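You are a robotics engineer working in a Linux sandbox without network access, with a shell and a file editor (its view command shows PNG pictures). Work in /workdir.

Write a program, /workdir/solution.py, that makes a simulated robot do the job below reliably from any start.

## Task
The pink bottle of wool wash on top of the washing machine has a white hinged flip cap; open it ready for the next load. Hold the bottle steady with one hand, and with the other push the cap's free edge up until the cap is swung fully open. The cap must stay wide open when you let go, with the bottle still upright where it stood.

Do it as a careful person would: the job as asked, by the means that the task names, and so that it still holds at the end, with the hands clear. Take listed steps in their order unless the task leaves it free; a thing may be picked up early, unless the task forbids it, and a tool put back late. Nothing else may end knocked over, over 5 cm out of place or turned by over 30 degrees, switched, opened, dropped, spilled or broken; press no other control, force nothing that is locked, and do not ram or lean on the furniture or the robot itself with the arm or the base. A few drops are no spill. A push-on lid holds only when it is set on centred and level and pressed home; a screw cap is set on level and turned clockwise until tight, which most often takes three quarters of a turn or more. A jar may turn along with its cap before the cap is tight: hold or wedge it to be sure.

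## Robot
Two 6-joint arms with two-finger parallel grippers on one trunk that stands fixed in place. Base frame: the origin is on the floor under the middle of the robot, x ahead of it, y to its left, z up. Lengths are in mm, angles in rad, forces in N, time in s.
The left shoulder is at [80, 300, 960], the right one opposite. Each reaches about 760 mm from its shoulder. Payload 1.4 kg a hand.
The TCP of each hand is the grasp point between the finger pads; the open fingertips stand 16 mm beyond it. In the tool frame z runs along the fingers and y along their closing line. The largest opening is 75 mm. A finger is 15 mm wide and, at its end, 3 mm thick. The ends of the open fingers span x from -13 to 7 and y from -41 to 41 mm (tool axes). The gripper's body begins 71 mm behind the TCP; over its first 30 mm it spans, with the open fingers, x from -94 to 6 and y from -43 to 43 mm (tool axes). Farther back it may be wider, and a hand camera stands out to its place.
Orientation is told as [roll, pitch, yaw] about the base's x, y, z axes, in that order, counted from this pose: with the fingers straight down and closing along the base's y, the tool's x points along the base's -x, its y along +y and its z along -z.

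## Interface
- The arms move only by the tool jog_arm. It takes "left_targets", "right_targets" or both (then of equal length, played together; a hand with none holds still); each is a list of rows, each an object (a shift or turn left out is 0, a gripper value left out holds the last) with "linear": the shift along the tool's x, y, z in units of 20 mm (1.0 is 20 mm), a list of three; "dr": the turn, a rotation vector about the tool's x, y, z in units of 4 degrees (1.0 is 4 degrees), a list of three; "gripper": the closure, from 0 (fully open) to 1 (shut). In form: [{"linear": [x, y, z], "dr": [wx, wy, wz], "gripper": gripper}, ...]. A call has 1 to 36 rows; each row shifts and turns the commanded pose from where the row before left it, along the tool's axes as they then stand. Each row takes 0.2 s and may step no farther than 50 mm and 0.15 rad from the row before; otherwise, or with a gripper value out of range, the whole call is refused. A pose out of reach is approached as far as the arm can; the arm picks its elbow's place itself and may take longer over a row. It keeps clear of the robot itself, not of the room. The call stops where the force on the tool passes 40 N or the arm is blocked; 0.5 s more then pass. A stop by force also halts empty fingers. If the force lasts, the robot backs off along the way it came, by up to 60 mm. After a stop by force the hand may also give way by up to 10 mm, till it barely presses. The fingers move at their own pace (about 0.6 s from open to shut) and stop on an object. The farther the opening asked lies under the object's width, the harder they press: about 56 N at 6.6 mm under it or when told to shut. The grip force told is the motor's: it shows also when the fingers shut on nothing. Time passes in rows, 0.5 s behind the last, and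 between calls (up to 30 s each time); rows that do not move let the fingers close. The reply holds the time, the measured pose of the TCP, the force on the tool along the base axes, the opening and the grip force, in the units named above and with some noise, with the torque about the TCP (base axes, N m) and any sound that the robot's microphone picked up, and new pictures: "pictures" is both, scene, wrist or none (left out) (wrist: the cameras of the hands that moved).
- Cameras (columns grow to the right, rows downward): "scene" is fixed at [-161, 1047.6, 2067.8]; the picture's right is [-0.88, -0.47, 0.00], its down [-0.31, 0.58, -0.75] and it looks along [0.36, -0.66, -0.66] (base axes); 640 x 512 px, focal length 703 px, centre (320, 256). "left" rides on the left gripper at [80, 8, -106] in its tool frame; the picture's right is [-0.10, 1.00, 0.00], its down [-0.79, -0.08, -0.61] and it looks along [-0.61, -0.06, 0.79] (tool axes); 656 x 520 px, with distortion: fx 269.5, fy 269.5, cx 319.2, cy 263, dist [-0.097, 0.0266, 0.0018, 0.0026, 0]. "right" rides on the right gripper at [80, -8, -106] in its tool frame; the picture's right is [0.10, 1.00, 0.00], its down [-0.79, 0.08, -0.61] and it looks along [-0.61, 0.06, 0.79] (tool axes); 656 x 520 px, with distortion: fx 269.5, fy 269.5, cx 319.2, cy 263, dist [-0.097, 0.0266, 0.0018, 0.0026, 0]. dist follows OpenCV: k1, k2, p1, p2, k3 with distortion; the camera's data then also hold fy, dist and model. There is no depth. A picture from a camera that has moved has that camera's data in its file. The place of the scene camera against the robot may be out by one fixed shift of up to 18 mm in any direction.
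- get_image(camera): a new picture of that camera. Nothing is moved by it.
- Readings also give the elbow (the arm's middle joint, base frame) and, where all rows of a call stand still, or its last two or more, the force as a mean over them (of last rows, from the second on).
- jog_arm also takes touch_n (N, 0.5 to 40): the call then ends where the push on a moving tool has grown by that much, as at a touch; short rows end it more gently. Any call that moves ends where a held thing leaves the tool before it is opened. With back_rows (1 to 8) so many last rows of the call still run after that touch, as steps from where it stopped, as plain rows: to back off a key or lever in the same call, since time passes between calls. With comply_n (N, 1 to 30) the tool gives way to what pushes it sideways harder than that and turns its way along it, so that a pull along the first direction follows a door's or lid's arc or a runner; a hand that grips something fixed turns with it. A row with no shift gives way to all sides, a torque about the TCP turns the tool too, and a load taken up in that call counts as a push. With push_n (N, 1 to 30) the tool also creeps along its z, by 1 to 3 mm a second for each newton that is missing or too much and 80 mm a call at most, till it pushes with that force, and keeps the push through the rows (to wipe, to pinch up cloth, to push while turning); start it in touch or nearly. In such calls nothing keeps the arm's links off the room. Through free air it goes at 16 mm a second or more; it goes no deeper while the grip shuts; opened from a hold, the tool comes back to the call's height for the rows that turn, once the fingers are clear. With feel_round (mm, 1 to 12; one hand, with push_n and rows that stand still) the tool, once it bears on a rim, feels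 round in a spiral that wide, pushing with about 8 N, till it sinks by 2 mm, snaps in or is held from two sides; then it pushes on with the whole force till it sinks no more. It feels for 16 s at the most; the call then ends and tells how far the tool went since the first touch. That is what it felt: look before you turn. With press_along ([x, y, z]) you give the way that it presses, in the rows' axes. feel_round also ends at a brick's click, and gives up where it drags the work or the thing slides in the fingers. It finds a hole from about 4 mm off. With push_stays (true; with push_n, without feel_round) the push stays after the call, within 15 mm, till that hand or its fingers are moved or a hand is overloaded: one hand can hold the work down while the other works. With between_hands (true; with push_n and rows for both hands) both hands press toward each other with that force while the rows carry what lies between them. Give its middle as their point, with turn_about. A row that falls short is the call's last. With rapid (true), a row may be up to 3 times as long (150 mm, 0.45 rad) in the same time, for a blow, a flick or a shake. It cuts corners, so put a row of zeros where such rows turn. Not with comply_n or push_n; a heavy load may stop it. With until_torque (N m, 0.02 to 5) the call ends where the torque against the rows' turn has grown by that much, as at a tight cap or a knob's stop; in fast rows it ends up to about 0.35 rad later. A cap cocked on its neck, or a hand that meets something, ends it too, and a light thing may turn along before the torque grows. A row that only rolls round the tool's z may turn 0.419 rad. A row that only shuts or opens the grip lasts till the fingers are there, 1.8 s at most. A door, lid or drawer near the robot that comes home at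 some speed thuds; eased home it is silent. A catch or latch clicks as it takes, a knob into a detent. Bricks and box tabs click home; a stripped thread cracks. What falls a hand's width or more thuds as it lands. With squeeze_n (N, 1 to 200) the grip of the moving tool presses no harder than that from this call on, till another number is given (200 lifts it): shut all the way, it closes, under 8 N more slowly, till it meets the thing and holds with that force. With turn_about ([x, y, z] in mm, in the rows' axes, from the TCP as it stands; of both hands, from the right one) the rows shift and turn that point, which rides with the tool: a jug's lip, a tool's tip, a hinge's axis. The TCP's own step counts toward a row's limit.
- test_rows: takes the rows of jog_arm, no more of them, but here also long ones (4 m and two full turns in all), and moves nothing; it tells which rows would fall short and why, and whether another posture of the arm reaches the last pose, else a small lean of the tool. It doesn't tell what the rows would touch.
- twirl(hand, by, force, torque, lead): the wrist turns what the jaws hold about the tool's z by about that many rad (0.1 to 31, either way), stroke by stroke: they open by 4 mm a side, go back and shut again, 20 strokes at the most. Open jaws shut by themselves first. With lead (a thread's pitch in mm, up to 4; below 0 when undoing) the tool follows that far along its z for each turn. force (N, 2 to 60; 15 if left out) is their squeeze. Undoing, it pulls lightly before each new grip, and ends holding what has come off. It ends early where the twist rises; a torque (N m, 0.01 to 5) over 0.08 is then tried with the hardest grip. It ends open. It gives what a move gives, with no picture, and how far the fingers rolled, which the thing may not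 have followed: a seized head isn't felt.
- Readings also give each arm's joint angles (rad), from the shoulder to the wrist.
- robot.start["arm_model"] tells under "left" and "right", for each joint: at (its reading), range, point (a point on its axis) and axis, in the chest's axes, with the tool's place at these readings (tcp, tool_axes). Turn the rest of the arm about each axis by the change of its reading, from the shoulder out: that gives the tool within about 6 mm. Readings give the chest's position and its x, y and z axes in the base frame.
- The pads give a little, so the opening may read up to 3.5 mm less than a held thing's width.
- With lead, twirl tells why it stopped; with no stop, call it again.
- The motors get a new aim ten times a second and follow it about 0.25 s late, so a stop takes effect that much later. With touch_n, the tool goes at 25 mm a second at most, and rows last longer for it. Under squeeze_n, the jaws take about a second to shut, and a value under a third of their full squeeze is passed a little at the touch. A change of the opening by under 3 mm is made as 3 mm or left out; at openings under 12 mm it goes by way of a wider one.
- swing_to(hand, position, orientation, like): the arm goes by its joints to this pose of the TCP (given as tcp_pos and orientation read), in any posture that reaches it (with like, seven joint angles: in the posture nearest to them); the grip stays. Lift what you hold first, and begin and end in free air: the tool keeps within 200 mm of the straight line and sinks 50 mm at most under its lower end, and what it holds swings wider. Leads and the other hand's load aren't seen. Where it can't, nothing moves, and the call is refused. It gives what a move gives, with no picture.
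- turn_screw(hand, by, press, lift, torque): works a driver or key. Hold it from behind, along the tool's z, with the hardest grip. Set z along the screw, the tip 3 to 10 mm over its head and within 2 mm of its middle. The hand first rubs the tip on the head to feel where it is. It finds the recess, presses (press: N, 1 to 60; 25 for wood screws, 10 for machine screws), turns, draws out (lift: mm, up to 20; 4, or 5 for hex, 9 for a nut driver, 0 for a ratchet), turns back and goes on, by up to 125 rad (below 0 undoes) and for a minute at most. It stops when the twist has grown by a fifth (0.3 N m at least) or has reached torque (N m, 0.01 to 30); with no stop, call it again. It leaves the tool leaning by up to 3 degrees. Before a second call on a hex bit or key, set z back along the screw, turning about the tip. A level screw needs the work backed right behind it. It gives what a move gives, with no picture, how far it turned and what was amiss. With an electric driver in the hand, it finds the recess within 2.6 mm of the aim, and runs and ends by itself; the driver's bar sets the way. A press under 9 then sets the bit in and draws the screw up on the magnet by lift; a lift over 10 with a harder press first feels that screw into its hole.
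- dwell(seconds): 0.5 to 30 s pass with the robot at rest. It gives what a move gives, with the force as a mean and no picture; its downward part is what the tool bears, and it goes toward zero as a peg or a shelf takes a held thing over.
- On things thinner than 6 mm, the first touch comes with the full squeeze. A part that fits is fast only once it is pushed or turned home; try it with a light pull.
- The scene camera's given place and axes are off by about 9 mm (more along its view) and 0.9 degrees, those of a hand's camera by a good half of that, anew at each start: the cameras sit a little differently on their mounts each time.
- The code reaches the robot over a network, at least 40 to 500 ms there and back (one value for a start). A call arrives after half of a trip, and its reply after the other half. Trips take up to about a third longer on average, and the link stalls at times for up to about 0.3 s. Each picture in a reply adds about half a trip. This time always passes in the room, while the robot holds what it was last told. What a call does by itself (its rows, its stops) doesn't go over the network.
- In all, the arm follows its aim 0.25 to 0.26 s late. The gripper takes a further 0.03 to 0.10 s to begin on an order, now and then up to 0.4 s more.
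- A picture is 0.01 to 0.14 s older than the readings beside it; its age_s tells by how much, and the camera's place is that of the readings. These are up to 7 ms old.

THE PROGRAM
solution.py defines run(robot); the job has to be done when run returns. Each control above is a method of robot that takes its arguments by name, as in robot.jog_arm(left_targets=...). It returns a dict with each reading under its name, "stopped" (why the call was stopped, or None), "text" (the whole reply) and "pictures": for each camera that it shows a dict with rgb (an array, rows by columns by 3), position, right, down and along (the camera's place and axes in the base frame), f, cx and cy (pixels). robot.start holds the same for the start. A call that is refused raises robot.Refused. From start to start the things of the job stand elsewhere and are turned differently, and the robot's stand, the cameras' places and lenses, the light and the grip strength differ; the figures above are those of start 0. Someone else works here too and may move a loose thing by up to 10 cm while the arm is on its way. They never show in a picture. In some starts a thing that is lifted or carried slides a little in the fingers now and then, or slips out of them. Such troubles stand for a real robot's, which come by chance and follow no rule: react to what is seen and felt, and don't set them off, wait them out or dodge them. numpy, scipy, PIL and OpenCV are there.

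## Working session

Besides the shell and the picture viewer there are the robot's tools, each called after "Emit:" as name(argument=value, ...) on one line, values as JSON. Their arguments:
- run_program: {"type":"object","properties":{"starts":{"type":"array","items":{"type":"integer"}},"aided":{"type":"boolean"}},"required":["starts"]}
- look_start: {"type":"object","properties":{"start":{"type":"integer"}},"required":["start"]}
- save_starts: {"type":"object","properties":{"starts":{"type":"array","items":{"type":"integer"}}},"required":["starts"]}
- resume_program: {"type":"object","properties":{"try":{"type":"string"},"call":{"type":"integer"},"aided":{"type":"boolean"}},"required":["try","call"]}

Start 0 reads:
clock: 0.0
left_tcp_pos: [305.7, 300.1, 886.0]
left_orientation: [-0.007, -0.002, 0.0]
left_ft_force: [-0.4, 0.2, 0.0]
left_wrist_torque: [0.0, 0.02, -0.01]
left_opening: 75.0
left_gripper_force: 0.1
left_joint angles: [-0.003, 0.136, 0.0, 2.063, 0.942, 1.564, -0.005]
left_elbow: [115.9, 300.0, 1221.8]
right_tcp_pos: [398.0, -300.9, 885.2]
right_orientation: [0.007, -0.005, 0.0]
right_ft_force: [-0.6, 0.2, 0.1]
right_wrist_torque: [0.02, 0.0, 0.03]
right_opening: 75.0
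right_gripper_force: 0.1
right_joint angles: [-0.005, 0.466, 0.0, 1.628, 1.042, 1.564, -0.005]
right_elbow: [198.0, -301.0, 1195.9]
chest position: [0.2, 0.1, 959.9]
chest axes: [[1.0, 0.0, 0.0], [0.0, 1.0, 0.0], [0.0, 0.0, 1.0]]
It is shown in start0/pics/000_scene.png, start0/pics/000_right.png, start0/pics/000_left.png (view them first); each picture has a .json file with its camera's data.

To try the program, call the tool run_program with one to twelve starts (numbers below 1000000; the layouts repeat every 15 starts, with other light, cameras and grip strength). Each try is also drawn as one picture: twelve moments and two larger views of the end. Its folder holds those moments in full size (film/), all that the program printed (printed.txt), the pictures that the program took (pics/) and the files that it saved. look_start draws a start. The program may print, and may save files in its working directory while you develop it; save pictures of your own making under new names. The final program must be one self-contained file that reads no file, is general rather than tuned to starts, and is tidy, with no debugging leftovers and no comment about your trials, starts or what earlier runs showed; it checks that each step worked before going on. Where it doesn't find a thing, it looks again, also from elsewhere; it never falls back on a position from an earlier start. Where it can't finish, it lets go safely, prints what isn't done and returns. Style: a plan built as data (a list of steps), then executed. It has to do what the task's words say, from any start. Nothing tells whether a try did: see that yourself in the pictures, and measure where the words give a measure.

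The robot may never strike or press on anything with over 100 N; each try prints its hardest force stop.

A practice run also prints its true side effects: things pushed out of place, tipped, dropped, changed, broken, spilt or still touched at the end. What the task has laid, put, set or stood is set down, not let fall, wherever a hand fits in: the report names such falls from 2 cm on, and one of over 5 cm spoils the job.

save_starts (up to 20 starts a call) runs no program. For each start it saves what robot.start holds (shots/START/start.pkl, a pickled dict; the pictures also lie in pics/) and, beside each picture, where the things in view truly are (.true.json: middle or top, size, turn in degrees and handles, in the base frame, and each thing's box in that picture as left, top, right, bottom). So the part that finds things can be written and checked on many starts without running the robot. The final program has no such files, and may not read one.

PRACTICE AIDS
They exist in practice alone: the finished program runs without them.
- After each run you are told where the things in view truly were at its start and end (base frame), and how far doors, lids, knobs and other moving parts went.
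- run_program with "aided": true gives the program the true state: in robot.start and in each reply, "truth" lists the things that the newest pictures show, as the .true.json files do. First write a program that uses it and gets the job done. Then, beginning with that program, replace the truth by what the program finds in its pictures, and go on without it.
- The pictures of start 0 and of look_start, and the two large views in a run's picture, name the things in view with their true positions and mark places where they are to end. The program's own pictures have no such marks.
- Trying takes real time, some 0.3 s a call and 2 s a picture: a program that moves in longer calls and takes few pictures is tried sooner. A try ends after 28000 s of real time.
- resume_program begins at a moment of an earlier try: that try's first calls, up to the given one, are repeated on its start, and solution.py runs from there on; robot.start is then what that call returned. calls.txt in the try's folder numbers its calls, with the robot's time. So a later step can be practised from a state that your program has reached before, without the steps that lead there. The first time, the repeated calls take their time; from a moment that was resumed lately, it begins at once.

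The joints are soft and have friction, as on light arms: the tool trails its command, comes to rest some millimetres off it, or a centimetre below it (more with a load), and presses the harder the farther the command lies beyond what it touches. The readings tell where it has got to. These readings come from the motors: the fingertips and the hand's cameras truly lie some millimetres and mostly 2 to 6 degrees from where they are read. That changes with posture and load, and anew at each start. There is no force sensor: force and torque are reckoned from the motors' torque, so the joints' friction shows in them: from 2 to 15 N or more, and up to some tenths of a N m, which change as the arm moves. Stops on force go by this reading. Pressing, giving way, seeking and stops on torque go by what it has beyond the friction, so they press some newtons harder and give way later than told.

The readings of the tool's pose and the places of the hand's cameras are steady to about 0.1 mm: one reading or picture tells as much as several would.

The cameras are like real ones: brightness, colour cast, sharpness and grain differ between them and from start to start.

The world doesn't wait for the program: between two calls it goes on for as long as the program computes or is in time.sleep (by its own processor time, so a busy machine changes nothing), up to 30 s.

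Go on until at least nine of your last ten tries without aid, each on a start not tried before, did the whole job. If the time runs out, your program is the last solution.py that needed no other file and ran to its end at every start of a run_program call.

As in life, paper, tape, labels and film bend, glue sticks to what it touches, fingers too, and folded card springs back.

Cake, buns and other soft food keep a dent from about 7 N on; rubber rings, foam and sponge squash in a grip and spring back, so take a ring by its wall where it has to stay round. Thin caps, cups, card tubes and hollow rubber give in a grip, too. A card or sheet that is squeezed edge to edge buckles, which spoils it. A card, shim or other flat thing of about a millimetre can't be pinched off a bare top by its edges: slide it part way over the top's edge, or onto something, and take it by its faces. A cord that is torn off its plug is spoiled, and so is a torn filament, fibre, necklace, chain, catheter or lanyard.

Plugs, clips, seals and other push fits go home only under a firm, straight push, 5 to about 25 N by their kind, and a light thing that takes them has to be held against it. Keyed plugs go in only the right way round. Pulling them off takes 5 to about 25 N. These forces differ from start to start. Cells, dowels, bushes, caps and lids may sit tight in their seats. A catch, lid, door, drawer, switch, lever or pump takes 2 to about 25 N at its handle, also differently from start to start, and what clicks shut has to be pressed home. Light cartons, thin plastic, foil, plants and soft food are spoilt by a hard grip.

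View /workdir/start0/pics/000_scene.png

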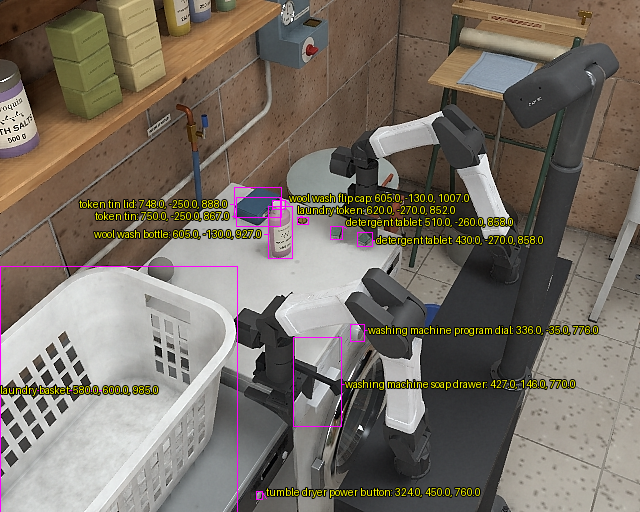

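View /workdir/start0/pics/000_right.png

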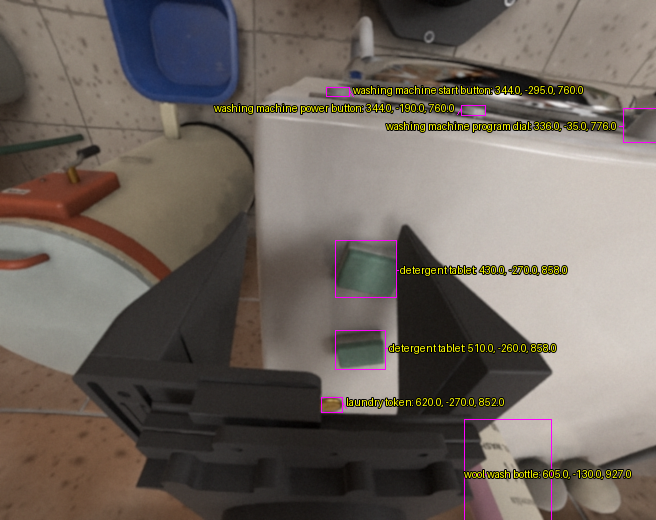

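View /workdir/start0/pics/000_left.png

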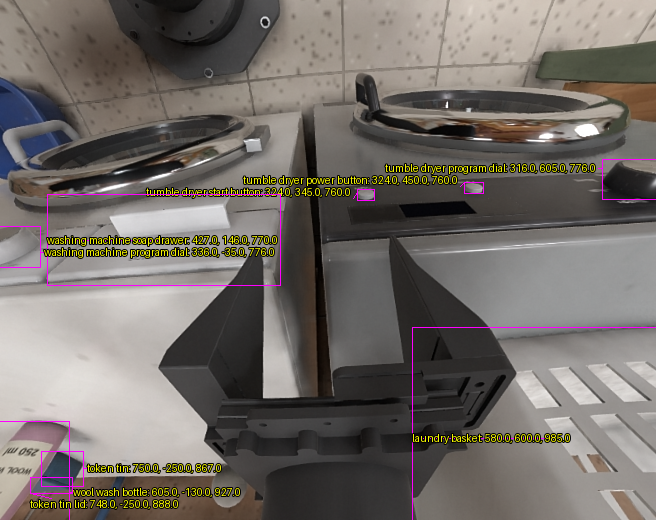

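```bash
cd /workdir; ls -laR . | head -50; for f in start0/pics/*.json; do echo $f; cat $f; echo; done; nproc; free -g; python3 -c "import cv2, scipy, numpy; print(cv2.__version__, scipy.__version__, numpy.__version__)"; pip list 2>/dev/null
```

```text
.:
total 16
drwxr-xr-x  4 agent agent 4096 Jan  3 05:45 .
drwxr-xr-x 22 root  root  4096 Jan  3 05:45 ..
drwxr-xr-x  2 agent agent 4096 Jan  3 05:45 pics
drwxr-xr-x  3 agent agent 4096 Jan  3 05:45 start0

./pics:
total 8
drwxr-xr-x 2 agent agent 4096 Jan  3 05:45 .
drwxr-xr-x 4 agent agent 4096 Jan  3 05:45 ..

./start0:
total 12
drwxr-xr-x 3 agent agent 4096 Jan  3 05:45 .
drwxr-xr-x 4 agent agent 4096 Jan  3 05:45 ..
drwxr-xr-x 2 agent agent 4096 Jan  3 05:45 pics

./start0/pics:
total 1384
drwxr-xr-x 2 agent agent   4096 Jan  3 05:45 .
drwxr-xr-x 3 agent agent   4096 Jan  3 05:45 ..
-rw-r--r-- 1 agent agent    273 Jan  1  1970 000_left.json
-rw-r--r-- 1 agent agent 408951 Jan  1  1970 000_left.png
-rw-r--r-- 1 agent agent    273 Jan  1  1970 000_right.json
-rw-r--r-- 1 agent agent 423159 Jan  1  1970 000_right.png
-rw-r--r-- 1 agent agent    195 Jan  1  1970 000_scene.json
-rw-r--r-- 1 agent agent 558798 Jan  1  1970 000_scene.png
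start0/pics/000_left.json
{"position": [225.6, 309.5, 991.5], "right": [0.0967, 0.9953, -0.0062], "down": [0.7856, -0.0725, 0.6144], "along": [0.6111, -0.0644, -0.789], "f": 269.5, "cx": 319.2, "cy": 263.0, "fy": 269.5, "dist": [-0.097, 0.0266, 0.0018, 0.0026, 0], "model": "radial", "age_s": 0.106}
start0/pics/000_right.json
{"position": [317.1, -310.6, 990.3], "right": [-0.0989, 0.9951, 0.0073], "down": [0.7838, 0.0734, 0.6167], "along": [0.6132, 0.0667, -0.7871], "f": 269.5, "cx": 319.2, "cy": 263.0, "fy": 269.5, "dist": [-0.097, 0.0266, 0.0018, 0.0026, 0], "model": "radial", "age_s": 0.102}
start0/pics/000_scene.json
{"position": [-161.0, 1047.6, 2067.8], "right": [-0.88, -0.4749, 0.0], "down": [-0.312, 0.5781, -0.754], "along": [0.3581, -0.6635, -0.6569], "f": 703.4, "cx": 320.0, "cy": 256.0, "age_s": 0.101}
2
               total        used        free      shared  buff/cache   available
Mem:               3           0           3           0           0           3
Swap:              0           0           0
4.12.0 1.16.1 2.3.5
```

Emit:
save_starts(starts=[0,1,2,3,4,5,6,7,8,9,10,11,12,13,14])

```text
shots/0: start.pkl, pics/000_scene.true.json, pics/000_right.true.json, pics/000_left.true.json
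shots/1: start.pkl, pics/000_scene.true.json, pics/000_right.true.json, pics/000_left.true.json
shots/2: start.pkl, pics/000_scene.true.json, pics/000_right.true.json, pics/000_left.true.json
shots/3: start.pkl, pics/000_scene.true.json, pics/000_right.true.json, pics/000_left.true.json
shots/4: start.pkl, pics/000_scene.true.json, pics/000_right.true.json, pics/000_left.true.json
shots/5: start.pkl, pics/000_scene.true.json, pics/000_right.true.json, pics/000_left.true.json
shots/6: start.pkl, pics/000_scene.true.json, pics/000_right.true.json, pics/000_left.true.json
shots/7: start.pkl, pics/000_scene.true.json, pics/000_right.true.json, pics/000_left.true.json
shots/8: start.pkl, pics/000_scene.true.json, pics/000_right.true.json, pics/000_left.true.json
shots/9: start.pkl, pics/000_scene.true.json, pics/000_right.true.json, pics/000_left.true.json
shots/10: start.pkl, pics/000_scene.true.json, pics/000_right.true.json, pics/000_left.true.json
shots/11: start.pkl, pics/000_scene.true.json, pics/000_right.true.json, pics/000_left.true.json
shots/12: start.pkl, pics/000_scene.true.json, pics/000_right.true.json, pics/000_left.true.json
shots/13: start.pkl, pics/000_scene.true.json, pics/000_right.true.json, pics/000_left.true.json
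shots/14: start.pkl, pics/000_scene.true.json, pics/000_right.true.json, pics/000_left.true.json
```

```bash
cd /workdir; ls shots/0 shots/0/pics; cat shots/0/pics/000_scene.true.json; echo; python3 -c "
import pickle,json,pprint
s=pickle.load(open('shots/0/start.pkl','rb'))
for k,v in s.items():
    if k=='pictures':
        for c,p in v.items(): print(c,{a:(b if a!='rgb' else b.shape) for a,b in p.items()})
    else: print(k,':',v)
for i in range(15):
    t=json.load(open(f'shots/{i}/pics/000_scene.true.json'))
    s=pickle.load(open(f'shots/{i}/start.pkl','rb'))
    print(i, s['left_tcp_pos'], s['right_tcp_pos'], s['chest position'], s['pictures']['scene']['position'])
    tt = t if isinstance(t,list) else t.get('things',t)
    for o in tt:
        if 'wool' in str(o): print('   ',o)
"
```

```text
shots/0:
pics
start.pkl

shots/0/pics:
000_left.json
000_left.png
000_left.true.json
000_right.json
000_right.png
000_right.true.json
000_scene.json
000_scene.png
000_scene.true.json
{"time_s": 0.0, "things": [{"name": "wool wash bottle", "centre": [605.0, -130.0, 927.0], "size": [62.0, 46.0, 154.0], "yaw": -116.0, "tilt": 0, "foot_top_z": [850.0, 1004.0], "box": [268, 206, 292, 258]}, {"name": "wool wash flip cap", "centre": [605.0, -130.0, 1007.0], "handles": [[589.0, -122.0, 1008.0]], "moves": "turns", "axis": [0.44, 0.9, 0.0], "pivot": [619.0, -137.0, 1005.0], "now": -0.0, "shut_open": [0.0, 130.0], "box": [272, 200, 285, 209]}, {"name": "detergent tablet", "centre": [430.0, -270.0, 858.0], "size": [36.0, 26.0, 16.0], "yaw": 80.0, "tilt": 0, "foot_top_z": [850.0, 866.0], "box": [357, 232, 372, 246]}, {"name": "detergent tablet", "centre": [510.0, -260.0, 858.0], "size": [36.0, 26.0, 16.0], "yaw": 105.0, "tilt": 0, "foot_top_z": [850.0, 866.0], "box": [330, 226, 342, 239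]}, {"name": "tumble dryer start button", "centre": [324.0, 345.0, 760.0], "handles": [[322.0, 345.0, 760.0]], "moves": "slides", "axis": [1.0, 0.0, 0.0], "now": -0.0, "shut_open": [0.0, 2.0]}, {"name": "washing machine start button", "centre": [344.0, -295.0, 760.0], "handles": [[342.0, -295.0, 760.0]], "moves": "slides", "axis": [1.0, 0.0, 0.0], "now": -0.0, "shut_open": [0.0, 2.0]}, {"name": "washing machine power button", "centre": [344.0, -190.0, 760.0], "handles": [[342.0, -190.0, 760.0]], "moves": "slides", "axis": [1.0, 0.0, 0.0], "now": -0.0, "shut_open": [0.0, 2.0]}, {"name": "tumble dryer power button", "centre": [324.0, 450.0, 760.0], "handles": [[322.0, 450.0, 760.0]], "moves": "slides", "axis": [1.0, 0.0, 0.0], "now": -0.0, "shut_open": [0.0, 2.0], "box": [256, 491, 262, 499]}, {"name": "laundry token", "centre": [620.0, -270.0, 852.0], "size": [28.0, 28.0, 4.0], "yaw": 120.0, "tilt": 0, "foot_top_z": [850.0, 854.0], "box": [297, 217, 308, 224]}, {"name": "washing machine soap drawer", "centre": [427.0, 146.0, 770.0], "handles": [[322.0, 150.0, 751.0]], "moves": "slides", "axis": [-1.0, 0.0, 0.0], "now": 0.0, "shut_open": [0.0, 200.0], "box": [293, 337, 341, 426]}, {"name": "washing machine program dial", "centre": [336.0, -35.0, 776.0], "handles": [[334.0, -35.0, 776.0]], "moves": "turns", "axis": [1.0, 0.0, 0.0], "pivot": [346.0, -35.0, 776.0], "now": 0.0, "shut_open": [0.0, 315.0], "box": [350, 324, 364, 341]}, {"name": "tumble dryer program dial", "centre": [316.0, 605.0, 776.0], "handles": [[314.0, 605.0, 776.0]], "moves": "turns", "axis": [1.0, 0.0, 0.0], "pivot": [326.0, 605.0, 776.0], "now": 0.0, "shut_open": [0.0, 315.0]}, {"name": "token tin lid", "centre": [748.0, -250.0, 888.0], "handles": [[697.0, -245.0, 888.0]], "moves": "turns", "axis": [0.09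, 1.0, 0.0], "pivot": [790.0, -253.0, 885.0], "now": -0.0, "shut_open": [0.0, 100.0], "box": [234, 187, 281, 217]}, {"name": "token tin", "centre": [750.0, -250.0, 867.0], "size": [110.0, 80.0, 35.0], "yaw": -95.0, "tilt": 0, "foot_top_z": [850.0, 885.0], "box": [236, 197, 280, 226]}, {"name": "laundry basket", "centre": [580.0, 600.0, 985.0], "size": [580.0, 390.0, 270.0], "yaw": -90.0, "tilt": 0, "foot_top_z": [850.0, 1120.0], "handles": [[580.0, 881.0, 1105.0], [580.0, 320.0, 1105.0]], "box": [0, 266, 237, 512]}]}
stopped : None
text : clock: 0.0
left_tcp_pos: [305.7, 300.1, 886.0]
left_orientation: [-0.007, -0.002, 0.0]
left_ft_force: [-0.4, 0.2, 0.0]
left_wrist_torque: [0.0, 0.02, -0.01]
left_opening: 75.0
left_gripper_force: 0.1
left_joint angles: [-0.003, 0.136, 0.0, 2.063, 0.942, 1.564, -0.005]
left_elbow: [115.9, 300.0, 1221.8]
right_tcp_pos: [398.0, -300.9, 885.2]
right_orientation: [0.007, -0.005, 0.0]
right_ft_force: [-0.6, 0.2, 0.1]
right_wrist_torque: [0.02, 0.0, 0.03]
right_opening: 75.0
right_gripper_force: 0.1
right_joint angles: [-0.005, 0.466, 0.0, 1.628, 1.042, 1.564, -0.005]
right_elbow: [198.0, -301.0, 1195.9]
chest position: [0.2, 0.1, 959.9]
chest axes: [[1.0, 0.0, 0.0], [0.0, 1.0, 0.0], [0.0, 0.0, 1.0]]
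clock : 0.0
left_tcp_pos : [305.7, 300.1, 886.0]
left_orientation : [-0.007, -0.002, 0.0]
left_ft_force : [-0.4, 0.2, 0.0]
left_wrist_torque : [0.0, 0.02, -0.01]
left_opening : 75.0
left_gripper_force : 0.1
left_joint angles : [-0.003, 0.136, 0.0, 2.063, 0.942, 1.564, -0.005]
left_elbow : [115.9, 300.0, 1221.8]
right_tcp_pos : [398.0, -300.9, 885.2]
right_orientation : [0.007, -0.005, 0.0]
right_ft_force : [-0.6, 0.2, 0.1]
right_wrist_torque : [0.02, 0.0, 0.03]
right_opening : 75.0
right_gripper_force : 0.1
right_joint angles : [-0.005, 0.466, 0.0, 1.628, 1.042, 1.564, -0.005]
right_elbow : [198.0, -301.0, 1195.9]
chest position : [0.2, 0.1, 959.9]
chest axes : [[1.0, 0.0, 0.0], [0.0, 1.0, 0.0], [0.0, 0.0, 1.0]]
scene {'position': array([-161. , 1047.6, 2067.8]), 'right': array([-0.88  , -0.4749,  0.    ]), 'down': array([-0.312 ,  0.5781, -0.754 ]), 'along': array([ 0.3581, -0.6635, -0.6569]), 'f': 703.4, 'cx': 320.0, 'cy': 256.0, 'age_s': 0.101, 'rgb': (512, 640, 3)}
right {'position': array([ 317.1, -310.6,  990.3]), 'right': array([-0.0989,  0.9951,  0.0073]), 'down': array([0.7838, 0.0734, 0.6167]), 'along': array([ 0.6132,  0.0667, -0.7871]), 'f': 269.5, 'cx': 319.2, 'cy': 263.0, 'fy': 269.5, 'dist': array([-0.097 ,  0.0266,  0.0018,  0.0026,  0.    ]), 'model': 'radial', 'age_s': 0.102, 'rgb': (520, 656, 3)}
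left {'position': array([225.6, 309.5, 991.5]), 'right': array([ 0.0967,  0.9953, -0.0062]), 'down': array([ 0.7856, -0.0725,  0.6144]), 'along': array([ 0.6111, -0.0644, -0.789 ]), 'f': 269.5, 'cx': 319.2, 'cy': 263.0, 'fy': 269.5, 'dist': array([-0.097 ,  0.0266,  0.0018,  0.0026,  0.    ]), 'model': 'radial', 'age_s': 0.106, 'rgb': (520, 656, 3)}
arm_model : {'left': {'at': [-0.00436, 0.13544, 0.0, 2.06211, 0.94161, 1.56364, -0.00489], 'range': [[-2.58309, 3.01942], [-1.53589, 2.05949], [0.0, 0.0], [0.03491, 3.05433], [-1.53589, 1.53589], [0.03491, 3.10669], [-2.05949, 2.05949]], 'point': [[60.0, 300.0, -40.9], [80.0, 300.1, 0.0], [80.0, 300.1, 0.0], [115.6, 300.2, 261.6], [349.3, 301.2, 166.5], [388.9, 301.4, 92.6], [349.5, 301.0, 57.2]], 'axis': [[0.0, 0.0, -1.0], [-0.0044, 1.0, 0.0], [0.0, 0.0, 0.0], [-0.0044, 1.0, 0.0], [-0.0044, 1.0, 0.0], [1.0, 0.0044, 0.0023], [-0.0023, 0.0071, 1.0]], 'slides': [False, False, False, False, False, False, False], 'tcp': [305.8, 300.1, -73.9], 'tool_axes': [[-1.0, 0.0005, -0.0023], [0.0005, 1.0, -0.0071], [0.0023, -0.0071, -1.0]]}, 'right': {'at': [-0.00593, 0.46513, 0.0, 1.62822, 1.04283, 1.56347, -0.00593], 'range': [[-2.58309, 3.01942], [-1.53589, 2.05949], [0.0, 0.0], [0.03491, 3.05433], [-1.53589, 1.53589], [0.03491, 3.10669], [-2.05949, 2.05949]], 'point': [[60.0, -300.0, -40.9], [80.0, -300.1, 0.0], [80.0, -300.1, 0.0], [198.4, -300.8, 236.0], [440.7, -302.2, 165.7], [480.6, -302.5, 91.9], [441.3, -302.0, 56.4]], 'axis': [[0.0, 0.0, 1.0], [0.0059, 1.0, 0.0], [0.0, 0.0, 0.0], [0.0059, 1.0, 0.0], [0.0059, 1.0, 0.0], [-1.0, 0.0059, -0.0054], [0.0055, 0.0073, -1.0]], 'slides': [False, False, False, False, False, False, False], 'tcp': [398.0, -301.0, -74.9], 'tool_axes': [[-1.0, 0.0, -0.0055], [0.0, 1.0, 0.0073], [0.0055, 0.0073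, -1.0]]}}
0 [305.7, 300.1, 886.0] [398.0, -300.9, 885.2] [0.2, 0.1, 959.9] [-161.  1047.6 2067.8]
    {'name': 'wool wash bottle', 'centre': [605.0, -130.0, 927.0], 'size': [62.0, 46.0, 154.0], 'yaw': -116.0, 'tilt': 0, 'foot_top_z': [850.0, 1004.0], 'box': [268, 206, 292, 258]}
    {'name': 'wool wash flip cap', 'centre': [605.0, -130.0, 1007.0], 'handles': [[589.0, -122.0, 1008.0]], 'moves': 'turns', 'axis': [0.44, 0.9, 0.0], 'pivot': [619.0, -137.0, 1005.0], 'now': -0.0, 'shut_open': [0.0, 130.0], 'box': [272, 200, 285, 209]}
1 [305.6, 297.0, 885.0] [397.6, -303.1, 884.4] [0.1, 0.1, 959.9] [ 219.7 -459.3 1714. ]
    {'name': 'wool wash bottle', 'centre': [450.0, -133.0, 927.0], 'size': [62.0, 46.0, 154.0], 'yaw': 157.0, 'tilt': 0, 'foot_top_z': [850.0, 1004.0], 'box': [399, 251, 457, 324]}
    {'name': 'wool wash flip cap', 'centre': [450.0, -133.0, 1007.0], 'handles': [[457.0, -116.0, 1008.0]], 'moves': 'turns', 'axis': [0.92, -0.39, 0.0], 'pivot': [444.0, -148.0, 1005.0], 'now': -0.0, 'shut_open': [0.0, 130.0], 'box': [422, 237, 450, 267]}
2 [305.9, 298.2, 885.1] [397.9, -299.7, 884.5] [0.0, 0.1, 959.9] [ -26.3  435.7 1623. ]
    {'name': 'wool wash bottle', 'centre': [454.0, -35.0, 927.0], 'size': [62.0, 46.0, 154.0], 'yaw': -152.0, 'tilt': 0, 'foot_top_z': [850.0, 1004.0], 'box': [274, 217, 312, 290]}
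    {'name': 'wool wash flip cap', 'centre': [454.0, -35.0, 1007.0], 'handles': [[446.0, -19.0, 1008.0]], 'moves': 'turns', 'axis': [0.88, 0.47, 0.0], 'pivot': [462.0, -49.0, 1005.0], 'now': -0.0, 'shut_open': [0.0, 130.0], 'box': [281, 207, 301, 224]}
3 [304.2, 297.7, 884.8] [398.4, -298.0, 884.4] [0.1, 0.1, 960.1] [ 152.6 1230.  2000.4]
    {'name': 'wool wash bottle', 'centre': [595.0, 47.0, 927.0], 'size': [62.0, 46.0, 154.0], 'yaw': 23.0, 'tilt': 0, 'foot_top_z': [850.0, 1004.0], 'box': [254, 242, 281, 274]}
    {'name': 'wool wash flip cap', 'centre': [595.0, 47.0, 1007.0], 'handles': [[602.0, 30.0, 1008.0]], 'moves': 'turns', 'axis': [-0.92, -0.4, 0.0], 'pivot': [589.0, 62.0, 1005.0], 'now': -0.0, 'shut_open': [0.0, 130.0], 'box': [259, 234, 273, 245]}
4 [303.0, 302.8, 892.9] [398.7, -301.3, 884.4] [-0.1, 0.0, 960.0] [ 362.   666.3 1528.8]
    {'name': 'wool wash bottle', 'centre': [536.0, -68.0, 927.0], 'size': [62.0, 46.0, 154.0], 'yaw': 162.0, 'tilt': 0, 'foot_top_z': [850.0, 1004.0], 'box': [218, 321, 265, 421]}
    {'name': 'wool wash flip cap', 'centre': [536.0, -68.0, 1007.0], 'handles': [[542.0, -51.0, 1008.0]], 'moves': 'turns', 'axis': [0.95, -0.31, 0.0], 'pivot': [531.0, -83.0, 1005.0], 'now': -0.0, 'shut_open': [0.0, 130.0], 'box': [224, 311, 249, 329]}
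5 [399.4, 301.6, 885.9] [396.6, -301.1, 884.5] [-0.0, 0.1, 960.1] [ 200.2  573.2 1584.8]
    {'name': 'wool wash bottle', 'centre': [500.0, -103.0, 927.0], 'size': [62.0, 46.0, 154.0], 'yaw': 144.0, 'tilt': 0, 'foot_top_z': [850.0, 1004.0], 'box': [239, 200, 270, 271]}
    {'name': 'wool wash flip cap', 'centre': [500.0, -103.0, 1007.0], 'handles': [[511.0, -89.0, 1008.0]], 'moves': 'turns', 'axis': [0.8, -0.59, 0.0], 'pivot': [491.0, -116.0, 1005.0], 'now': -0.0, 'shut_open': [0.0, 130.0], 'box': [240, 192, 261, 205]}
6 [302.8, 297.8, 889.9] [397.1, -303.4, 884.3] [0.1, 0.1, 959.9] [  94.9 -475.9 1650.5]
    {'name': 'wool wash bottle', 'centre': [479.0, 18.0, 927.0], 'size': [62.0, 46.0, 154.0], 'yaw': -168.0, 'tilt': 0, 'foot_top_z': [850.0, 1004.0], 'box': [358, 209, 397, 286]}
    {'name': 'wool wash flip cap', 'centre': [479.0, 18.0, 1007.0], 'handles': [[475.0, 36.0, 1008.0]], 'moves': 'turns', 'axis': [0.98, 0.21, 0.0], 'pivot': [482.0, 2.0, 1005.0], 'now': -0.0, 'shut_open': [0.0, 130.0], 'box': [368, 197, 392, 216]}
7 [304.9, 298.2, 884.7] [396.7, -300.8, 884.6] [-0.0, -0.1, 959.8] [ 128.5 -444.2 1689.5]
    {'name': 'wool wash bottle', 'centre': [491.0, -84.0, 927.0], 'size': [62.0, 46.0, 154.0], 'yaw': -180.0, 'tilt': 0, 'foot_top_z': [850.0, 1004.0], 'box': [389, 228, 438, 306]}
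    {'name': 'wool wash flip cap', 'centre': [491.0, -84.0, 1007.0], 'handles': [[491.0, -66.0, 1008.0]], 'moves': 'turns', 'axis': [1.0, 0.01, 0.0], 'pivot': [491.0, -100.0, 1005.0], 'now': -0.0, 'shut_open': [0.0, 130.0], 'box': [406, 212, 433, 238]}
8 [398.4, 299.7, 884.5] [397.0, -298.0, 883.9] [0.1, -0.1, 959.9] [ 179.4 -504.5 1677.2]
    {'name': 'wool wash bottle', 'centre': [433.0, 116.0, 927.0], 'size': [62.0, 46.0, 154.0], 'yaw': 80.0, 'tilt': 0, 'foot_top_z': [850.0, 1004.0], 'box': [356, 197, 385, 263]}
    {'name': 'wool wash flip cap', 'centre': [433.0, 116.0, 1007.0], 'handles': [[451.0, 113.0, 1008.0]], 'moves': 'turns', 'axis': [-0.17, -0.99, 0.0], 'pivot': [417.0, 119.0, 1005.0], 'now': -0.0, 'shut_open': [0.0, 130.0], 'box': [364, 187, 386, 202]}
9 [305.7, 300.0, 884.9] [397.5, -299.8, 884.6] [0.0, -0.1, 960.0] [  60.2  535.8 1548.7]
    {'name': 'wool wash bottle', 'centre': [585.0, -73.0, 927.0], 'size': [62.0, 46.0, 154.0], 'yaw': -116.0, 'tilt': 0, 'foot_top_z': [850.0, 1004.0], 'box': [250, 195, 282, 262]}
    {'name': 'wool wash flip cap', 'centre': [585.0, -73.0, 1007.0], 'handles': [[569.0, -65.0, 1008.0]], 'moves': 'turns', 'axis': [0.44, 0.9, 0.0], 'pivot': [599.0, -80.0, 1005.0], 'now': -0.0, 'shut_open': [0.0, 130.0], 'box': [255, 187, 272, 199]}
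10 [396.4, 299.2, 884.5] [396.8, -302.9, 883.9] [0.0, 0.1, 960.0] [ 261.2  488.8 1667.4]
    {'name': 'wool wash bottle', 'centre': [614.0, 119.0, 927.0], 'size': [62.0, 46.0, 154.0], 'yaw': -23.0, 'tilt': 0, 'foot_top_z': [850.0, 1004.0], 'box': [202, 223, 245, 303]}
    {'name': 'wool wash flip cap', 'centre': [614.0, 119.0, 1007.0], 'handles': [[607.0, 102.0, 1008.0]], 'moves': 'turns', 'axis': [-0.92, 0.39, 0.0], 'pivot': [620.0, 134.0, 1005.0], 'now': -0.0, 'shut_open': [0.0, 130.0], 'box': [204, 213, 232, 235]}
11 [396.7, 300.0, 884.9] [397.6, -302.5, 884.5] [0.1, -0.0, 960.0] [ 370.2 -650.3 1529.6]
    {'name': 'wool wash bottle', 'centre': [464.0, 81.0, 927.0], 'size': [62.0, 46.0, 154.0], 'yaw': 10.0, 'tilt': 0, 'foot_top_z': [850.0, 1004.0], 'box': [392, 342, 443, 446]}
    {'name': 'wool wash flip cap', 'centre': [464.0, 81.0, 1007.0], 'handles': [[467.0, 63.0, 1008.0]], 'moves': 'turns', 'axis': [-0.99, -0.17, 0.0], 'pivot': [461.0, 97.0, 1005.0], 'now': -0.0, 'shut_open': [0.0, 130.0], 'box': [408, 331, 434, 350]}
12 [398.3, 300.0, 885.3] [398.9, -297.3, 884.8] [0.1, 0.1, 960.0] [  67.5 -692.  1913.8]
    {'name': 'wool wash bottle', 'centre': [516.0, 133.0, 927.0], 'size': [62.0, 46.0, 154.0], 'yaw': -72.0, 'tilt': 0, 'foot_top_z': [850.0, 1004.0], 'box': [341, 189, 370, 252]}
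    {'name': 'wool wash flip cap', 'centre': [516.0, 133.0, 1007.0], 'handles': [[499.0, 128.0, 1008.0]], 'moves': 'turns', 'axis': [-0.3, 0.95, 0.0], 'pivot': [531.0, 138.0, 1005.0], 'now': -0.0, 'shut_open': [0.0, 130.0], 'box': [348, 180, 366, 193]}
13 [306.4, 300.1, 886.2] [394.0, -300.1, 885.3] [0.2, -0.0, 960.0] [ 186.8  657.4 1478.9]
    {'name': 'wool wash bottle', 'centre': [591.0, -23.0, 927.0], 'size': [62.0, 46.0, 154.0], 'yaw': -152.0, 'tilt': 0, 'foot_top_z': [850.0, 1004.0], 'box': [238, 224, 275, 301]}
    {'name': 'wool wash flip cap', 'centre': [591.0, -23.0, 1007.0], 'handles': [[583.0, -7.0, 1008.0]], 'moves': 'turns', 'axis': [0.88, 0.47, 0.0], 'pivot': [598.0, -37.0, 1005.0], 'now': -0.0, 'shut_open': [0.0, 130.0], 'box': [244, 217, 263, 229]}
14 [306.5, 302.5, 884.5] [397.1, -300.1, 884.3] [0.1, -0.1, 959.9] [ 855.2 -466.4 1481.1]
    {'name': 'wool wash bottle', 'centre': [470.0, 22.0, 927.0], 'size': [62.0, 46.0, 154.0], 'yaw': -158.0, 'tilt': 0, 'foot_top_z': [850.0, 1004.0], 'box': [354, 350, 409, 466]}
    {'name': 'wool wash flip cap', 'centre': [470.0, 22.0, 1007.0], 'handles': [[463.0, 39.0, 1008.0]], 'moves': 'turns', 'axis': [0.93, 0.38, 0.0], 'pivot': [476.0, 7.0, 1005.0], 'now': -0.0, 'shut_open': [0.0, 130.0], 'box': [369, 334, 399, 357]}
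```

```bash
cd /workdir; mkdir -p dev; cat > dev/montage.py <<'E'
import pickle,json,numpy as np,cv2
ims=[];crops=[]
for i in range(15):
    s=pickle.load(open(f'shots/{i}/start.pkl','rb'))
    im=s['pictures']['scene']['rgb'][:,:,::-1].copy()
    t=json.load(open(f'shots/{i}/pics/000_scene.true.json'))['things']
    b=[o for o in t if o['name']=='wool wash bottle'][0]['box']
    cx,cy=(b[0]+b[2])//2,(b[1]+b[3])//2
    p=cv2.copyMakeBorder(im,80,80,80,80,cv2.BORDER_CONSTANT)
    c=cv2.resize(p[cy+80-75:cy+80+70,cx+80-50:cx+80+50],None,fx=3,fy=3,interpolation=cv2.INTER_CUBIC)
    cv2.putText(c,str(i),(5,25),0,0.8,(0,255,255),2)
    crops.append(c)
    cv2.putText(im,str(i),(5,25),0,0.8,(0,255,255),2)
    ims.append(im)
cv2.imwrite('dev/crops.png',np.vstack([np.hstack(crops[r*5:r*5+5]) for r in range(3)]))
cv2.imwrite('dev/m0.png',np.vstack([np.hstack(ims[r*3:r*3+3]) for r in range(2)]))
cv2.imwrite('dev/m1.png',np.vstack([np.hstack(ims[r*3:r*3+3]) for r in range(2,5)]))
for i in range(15):
    t=json.load(open(f'shots/{i}/pics/000_scene.true.json'))['things']
    print(i,[(o['name'][:14],o['centre'][:2],o.get('yaw')) for o in t if 'size' in o])
E
python3 dev/montage.py
```

```text
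0 [('wool wash bott', [605.0, -130.0], -116.0), ('detergent tabl', [430.0, -270.0], 80.0), ('detergent tabl', [510.0, -260.0], 105.0), ('laundry token', [620.0, -270.0], 120.0), ('token tin', [750.0, -250.0], -95.0), ('laundry basket', [580.0, 600.0], -90.0)]
1 [('wool wash bott', [450.0, -133.0], 157.0), ('detergent tabl', [480.0, -270.0], 80.0), ('detergent tabl', [560.0, -260.0], 105.0), ('laundry token', [670.0, -270.0], 120.0), ('token tin', [800.0, -250.0], -95.0)]
2 [('wool wash bott', [454.0, -35.0], -152.0), ('detergent tabl', [480.0, -320.0], 80.0), ('detergent tabl', [560.0, -310.0], 105.0), ('laundry token', [670.0, -320.0], 120.0), ('token tin', [800.0, -300.0], -95.0), ('laundry basket', [630.0, 550.0], -90.0)]
3 [('wool wash bott', [595.0, 47.0], 23.0), ('detergent tabl', [480.0, -320.0], 80.0), ('detergent tabl', [560.0, -310.0], 105.0), ('laundry token', [670.0, -320.0], 120.0), ('token tin', [800.0, -300.0], -95.0), ('laundry basket', [630.0, 550.0], -90.0)]
4 [('wool wash bott', [536.0, -68.0], 162.0), ('detergent tabl', [480.0, -270.0], 80.0), ('detergent tabl', [560.0, -260.0], 105.0), ('laundry token', [670.0, -270.0], 120.0), ('token tin', [800.0, -250.0], -95.0), ('laundry basket', [630.0, 600.0], -90.0)]
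5 [('wool wash bott', [500.0, -103.0], 144.0), ('detergent tabl', [530.0, -270.0], 80.0), ('detergent tabl', [610.0, -260.0], 105.0), ('laundry token', [720.0, -270.0], 120.0), ('laundry basket', [680.0, 600.0], -90.0)]
6 [('wool wash bott', [479.0, 18.0], -168.0), ('detergent tabl', [480.0, -270.0], 80.0), ('detergent tabl', [560.0, -260.0], 105.0), ('laundry token', [670.0, -270.0], 120.0), ('token tin', [800.0, -250.0], -95.0)]
7 [('wool wash bott', [491.0, -84.0], -180.0), ('detergent tabl', [430.0, -270.0], 80.0), ('detergent tabl', [510.0, -260.0], 105.0), ('laundry token', [620.0, -270.0], 120.0), ('token tin', [750.0, -250.0], -95.0), ('laundry basket', [580.0, 600.0], -90.0)]
8 [('wool wash bott', [433.0, 116.0], 80.0), ('detergent tabl', [480.0, -220.0], 80.0), ('detergent tabl', [560.0, -210.0], 105.0), ('laundry token', [670.0, -220.0], 120.0), ('token tin', [800.0, -200.0], -95.0), ('laundry basket', [630.0, 650.0], -90.0)]
9 [('wool wash bott', [585.0, -73.0], -116.0), ('detergent tabl', [480.0, -320.0], 80.0), ('detergent tabl', [560.0, -310.0], 105.0), ('laundry token', [670.0, -320.0], 120.0), ('token tin', [800.0, -300.0], -95.0), ('laundry basket', [630.0, 550.0], -90.0)]
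10 [('wool wash bott', [614.0, 119.0], -23.0), ('detergent tabl', [480.0, -220.0], 80.0), ('detergent tabl', [560.0, -210.0], 105.0), ('laundry token', [670.0, -220.0], 120.0), ('token tin', [800.0, -200.0], -95.0), ('laundry basket', [630.0, 650.0], -90.0)]
11 [('wool wash bott', [464.0, 81.0], 10.0), ('detergent tabl', [560.0, -210.0], 105.0), ('token tin', [800.0, -200.0], -95.0), ('laundry basket', [630.0, 650.0], -90.0)]
12 [('wool wash bott', [516.0, 133.0], -72.0), ('detergent tabl', [480.0, -220.0], 80.0), ('detergent tabl', [560.0, -210.0], 105.0), ('laundry token', [670.0, -220.0], 120.0), ('token tin', [800.0, -200.0], -95.0), ('laundry basket', [630.0, 650.0], -90.0)]
13 [('wool wash bott', [591.0, -23.0], -152.0), ('detergent tabl', [430.0, -270.0], 80.0), ('detergent tabl', [510.0, -260.0], 105.0), ('laundry token', [620.0, -270.0], 120.0), ('token tin', [750.0, -250.0], -95.0), ('laundry basket', [580.0, 600.0], -90.0)]
14 [('wool wash bott', [470.0, 22.0], -158.0), ('detergent tabl', [480.0, -270.0], 80.0), ('detergent tabl', [560.0, -260.0], 105.0), ('token tin', [800.0, -250.0], -95.0)]
```

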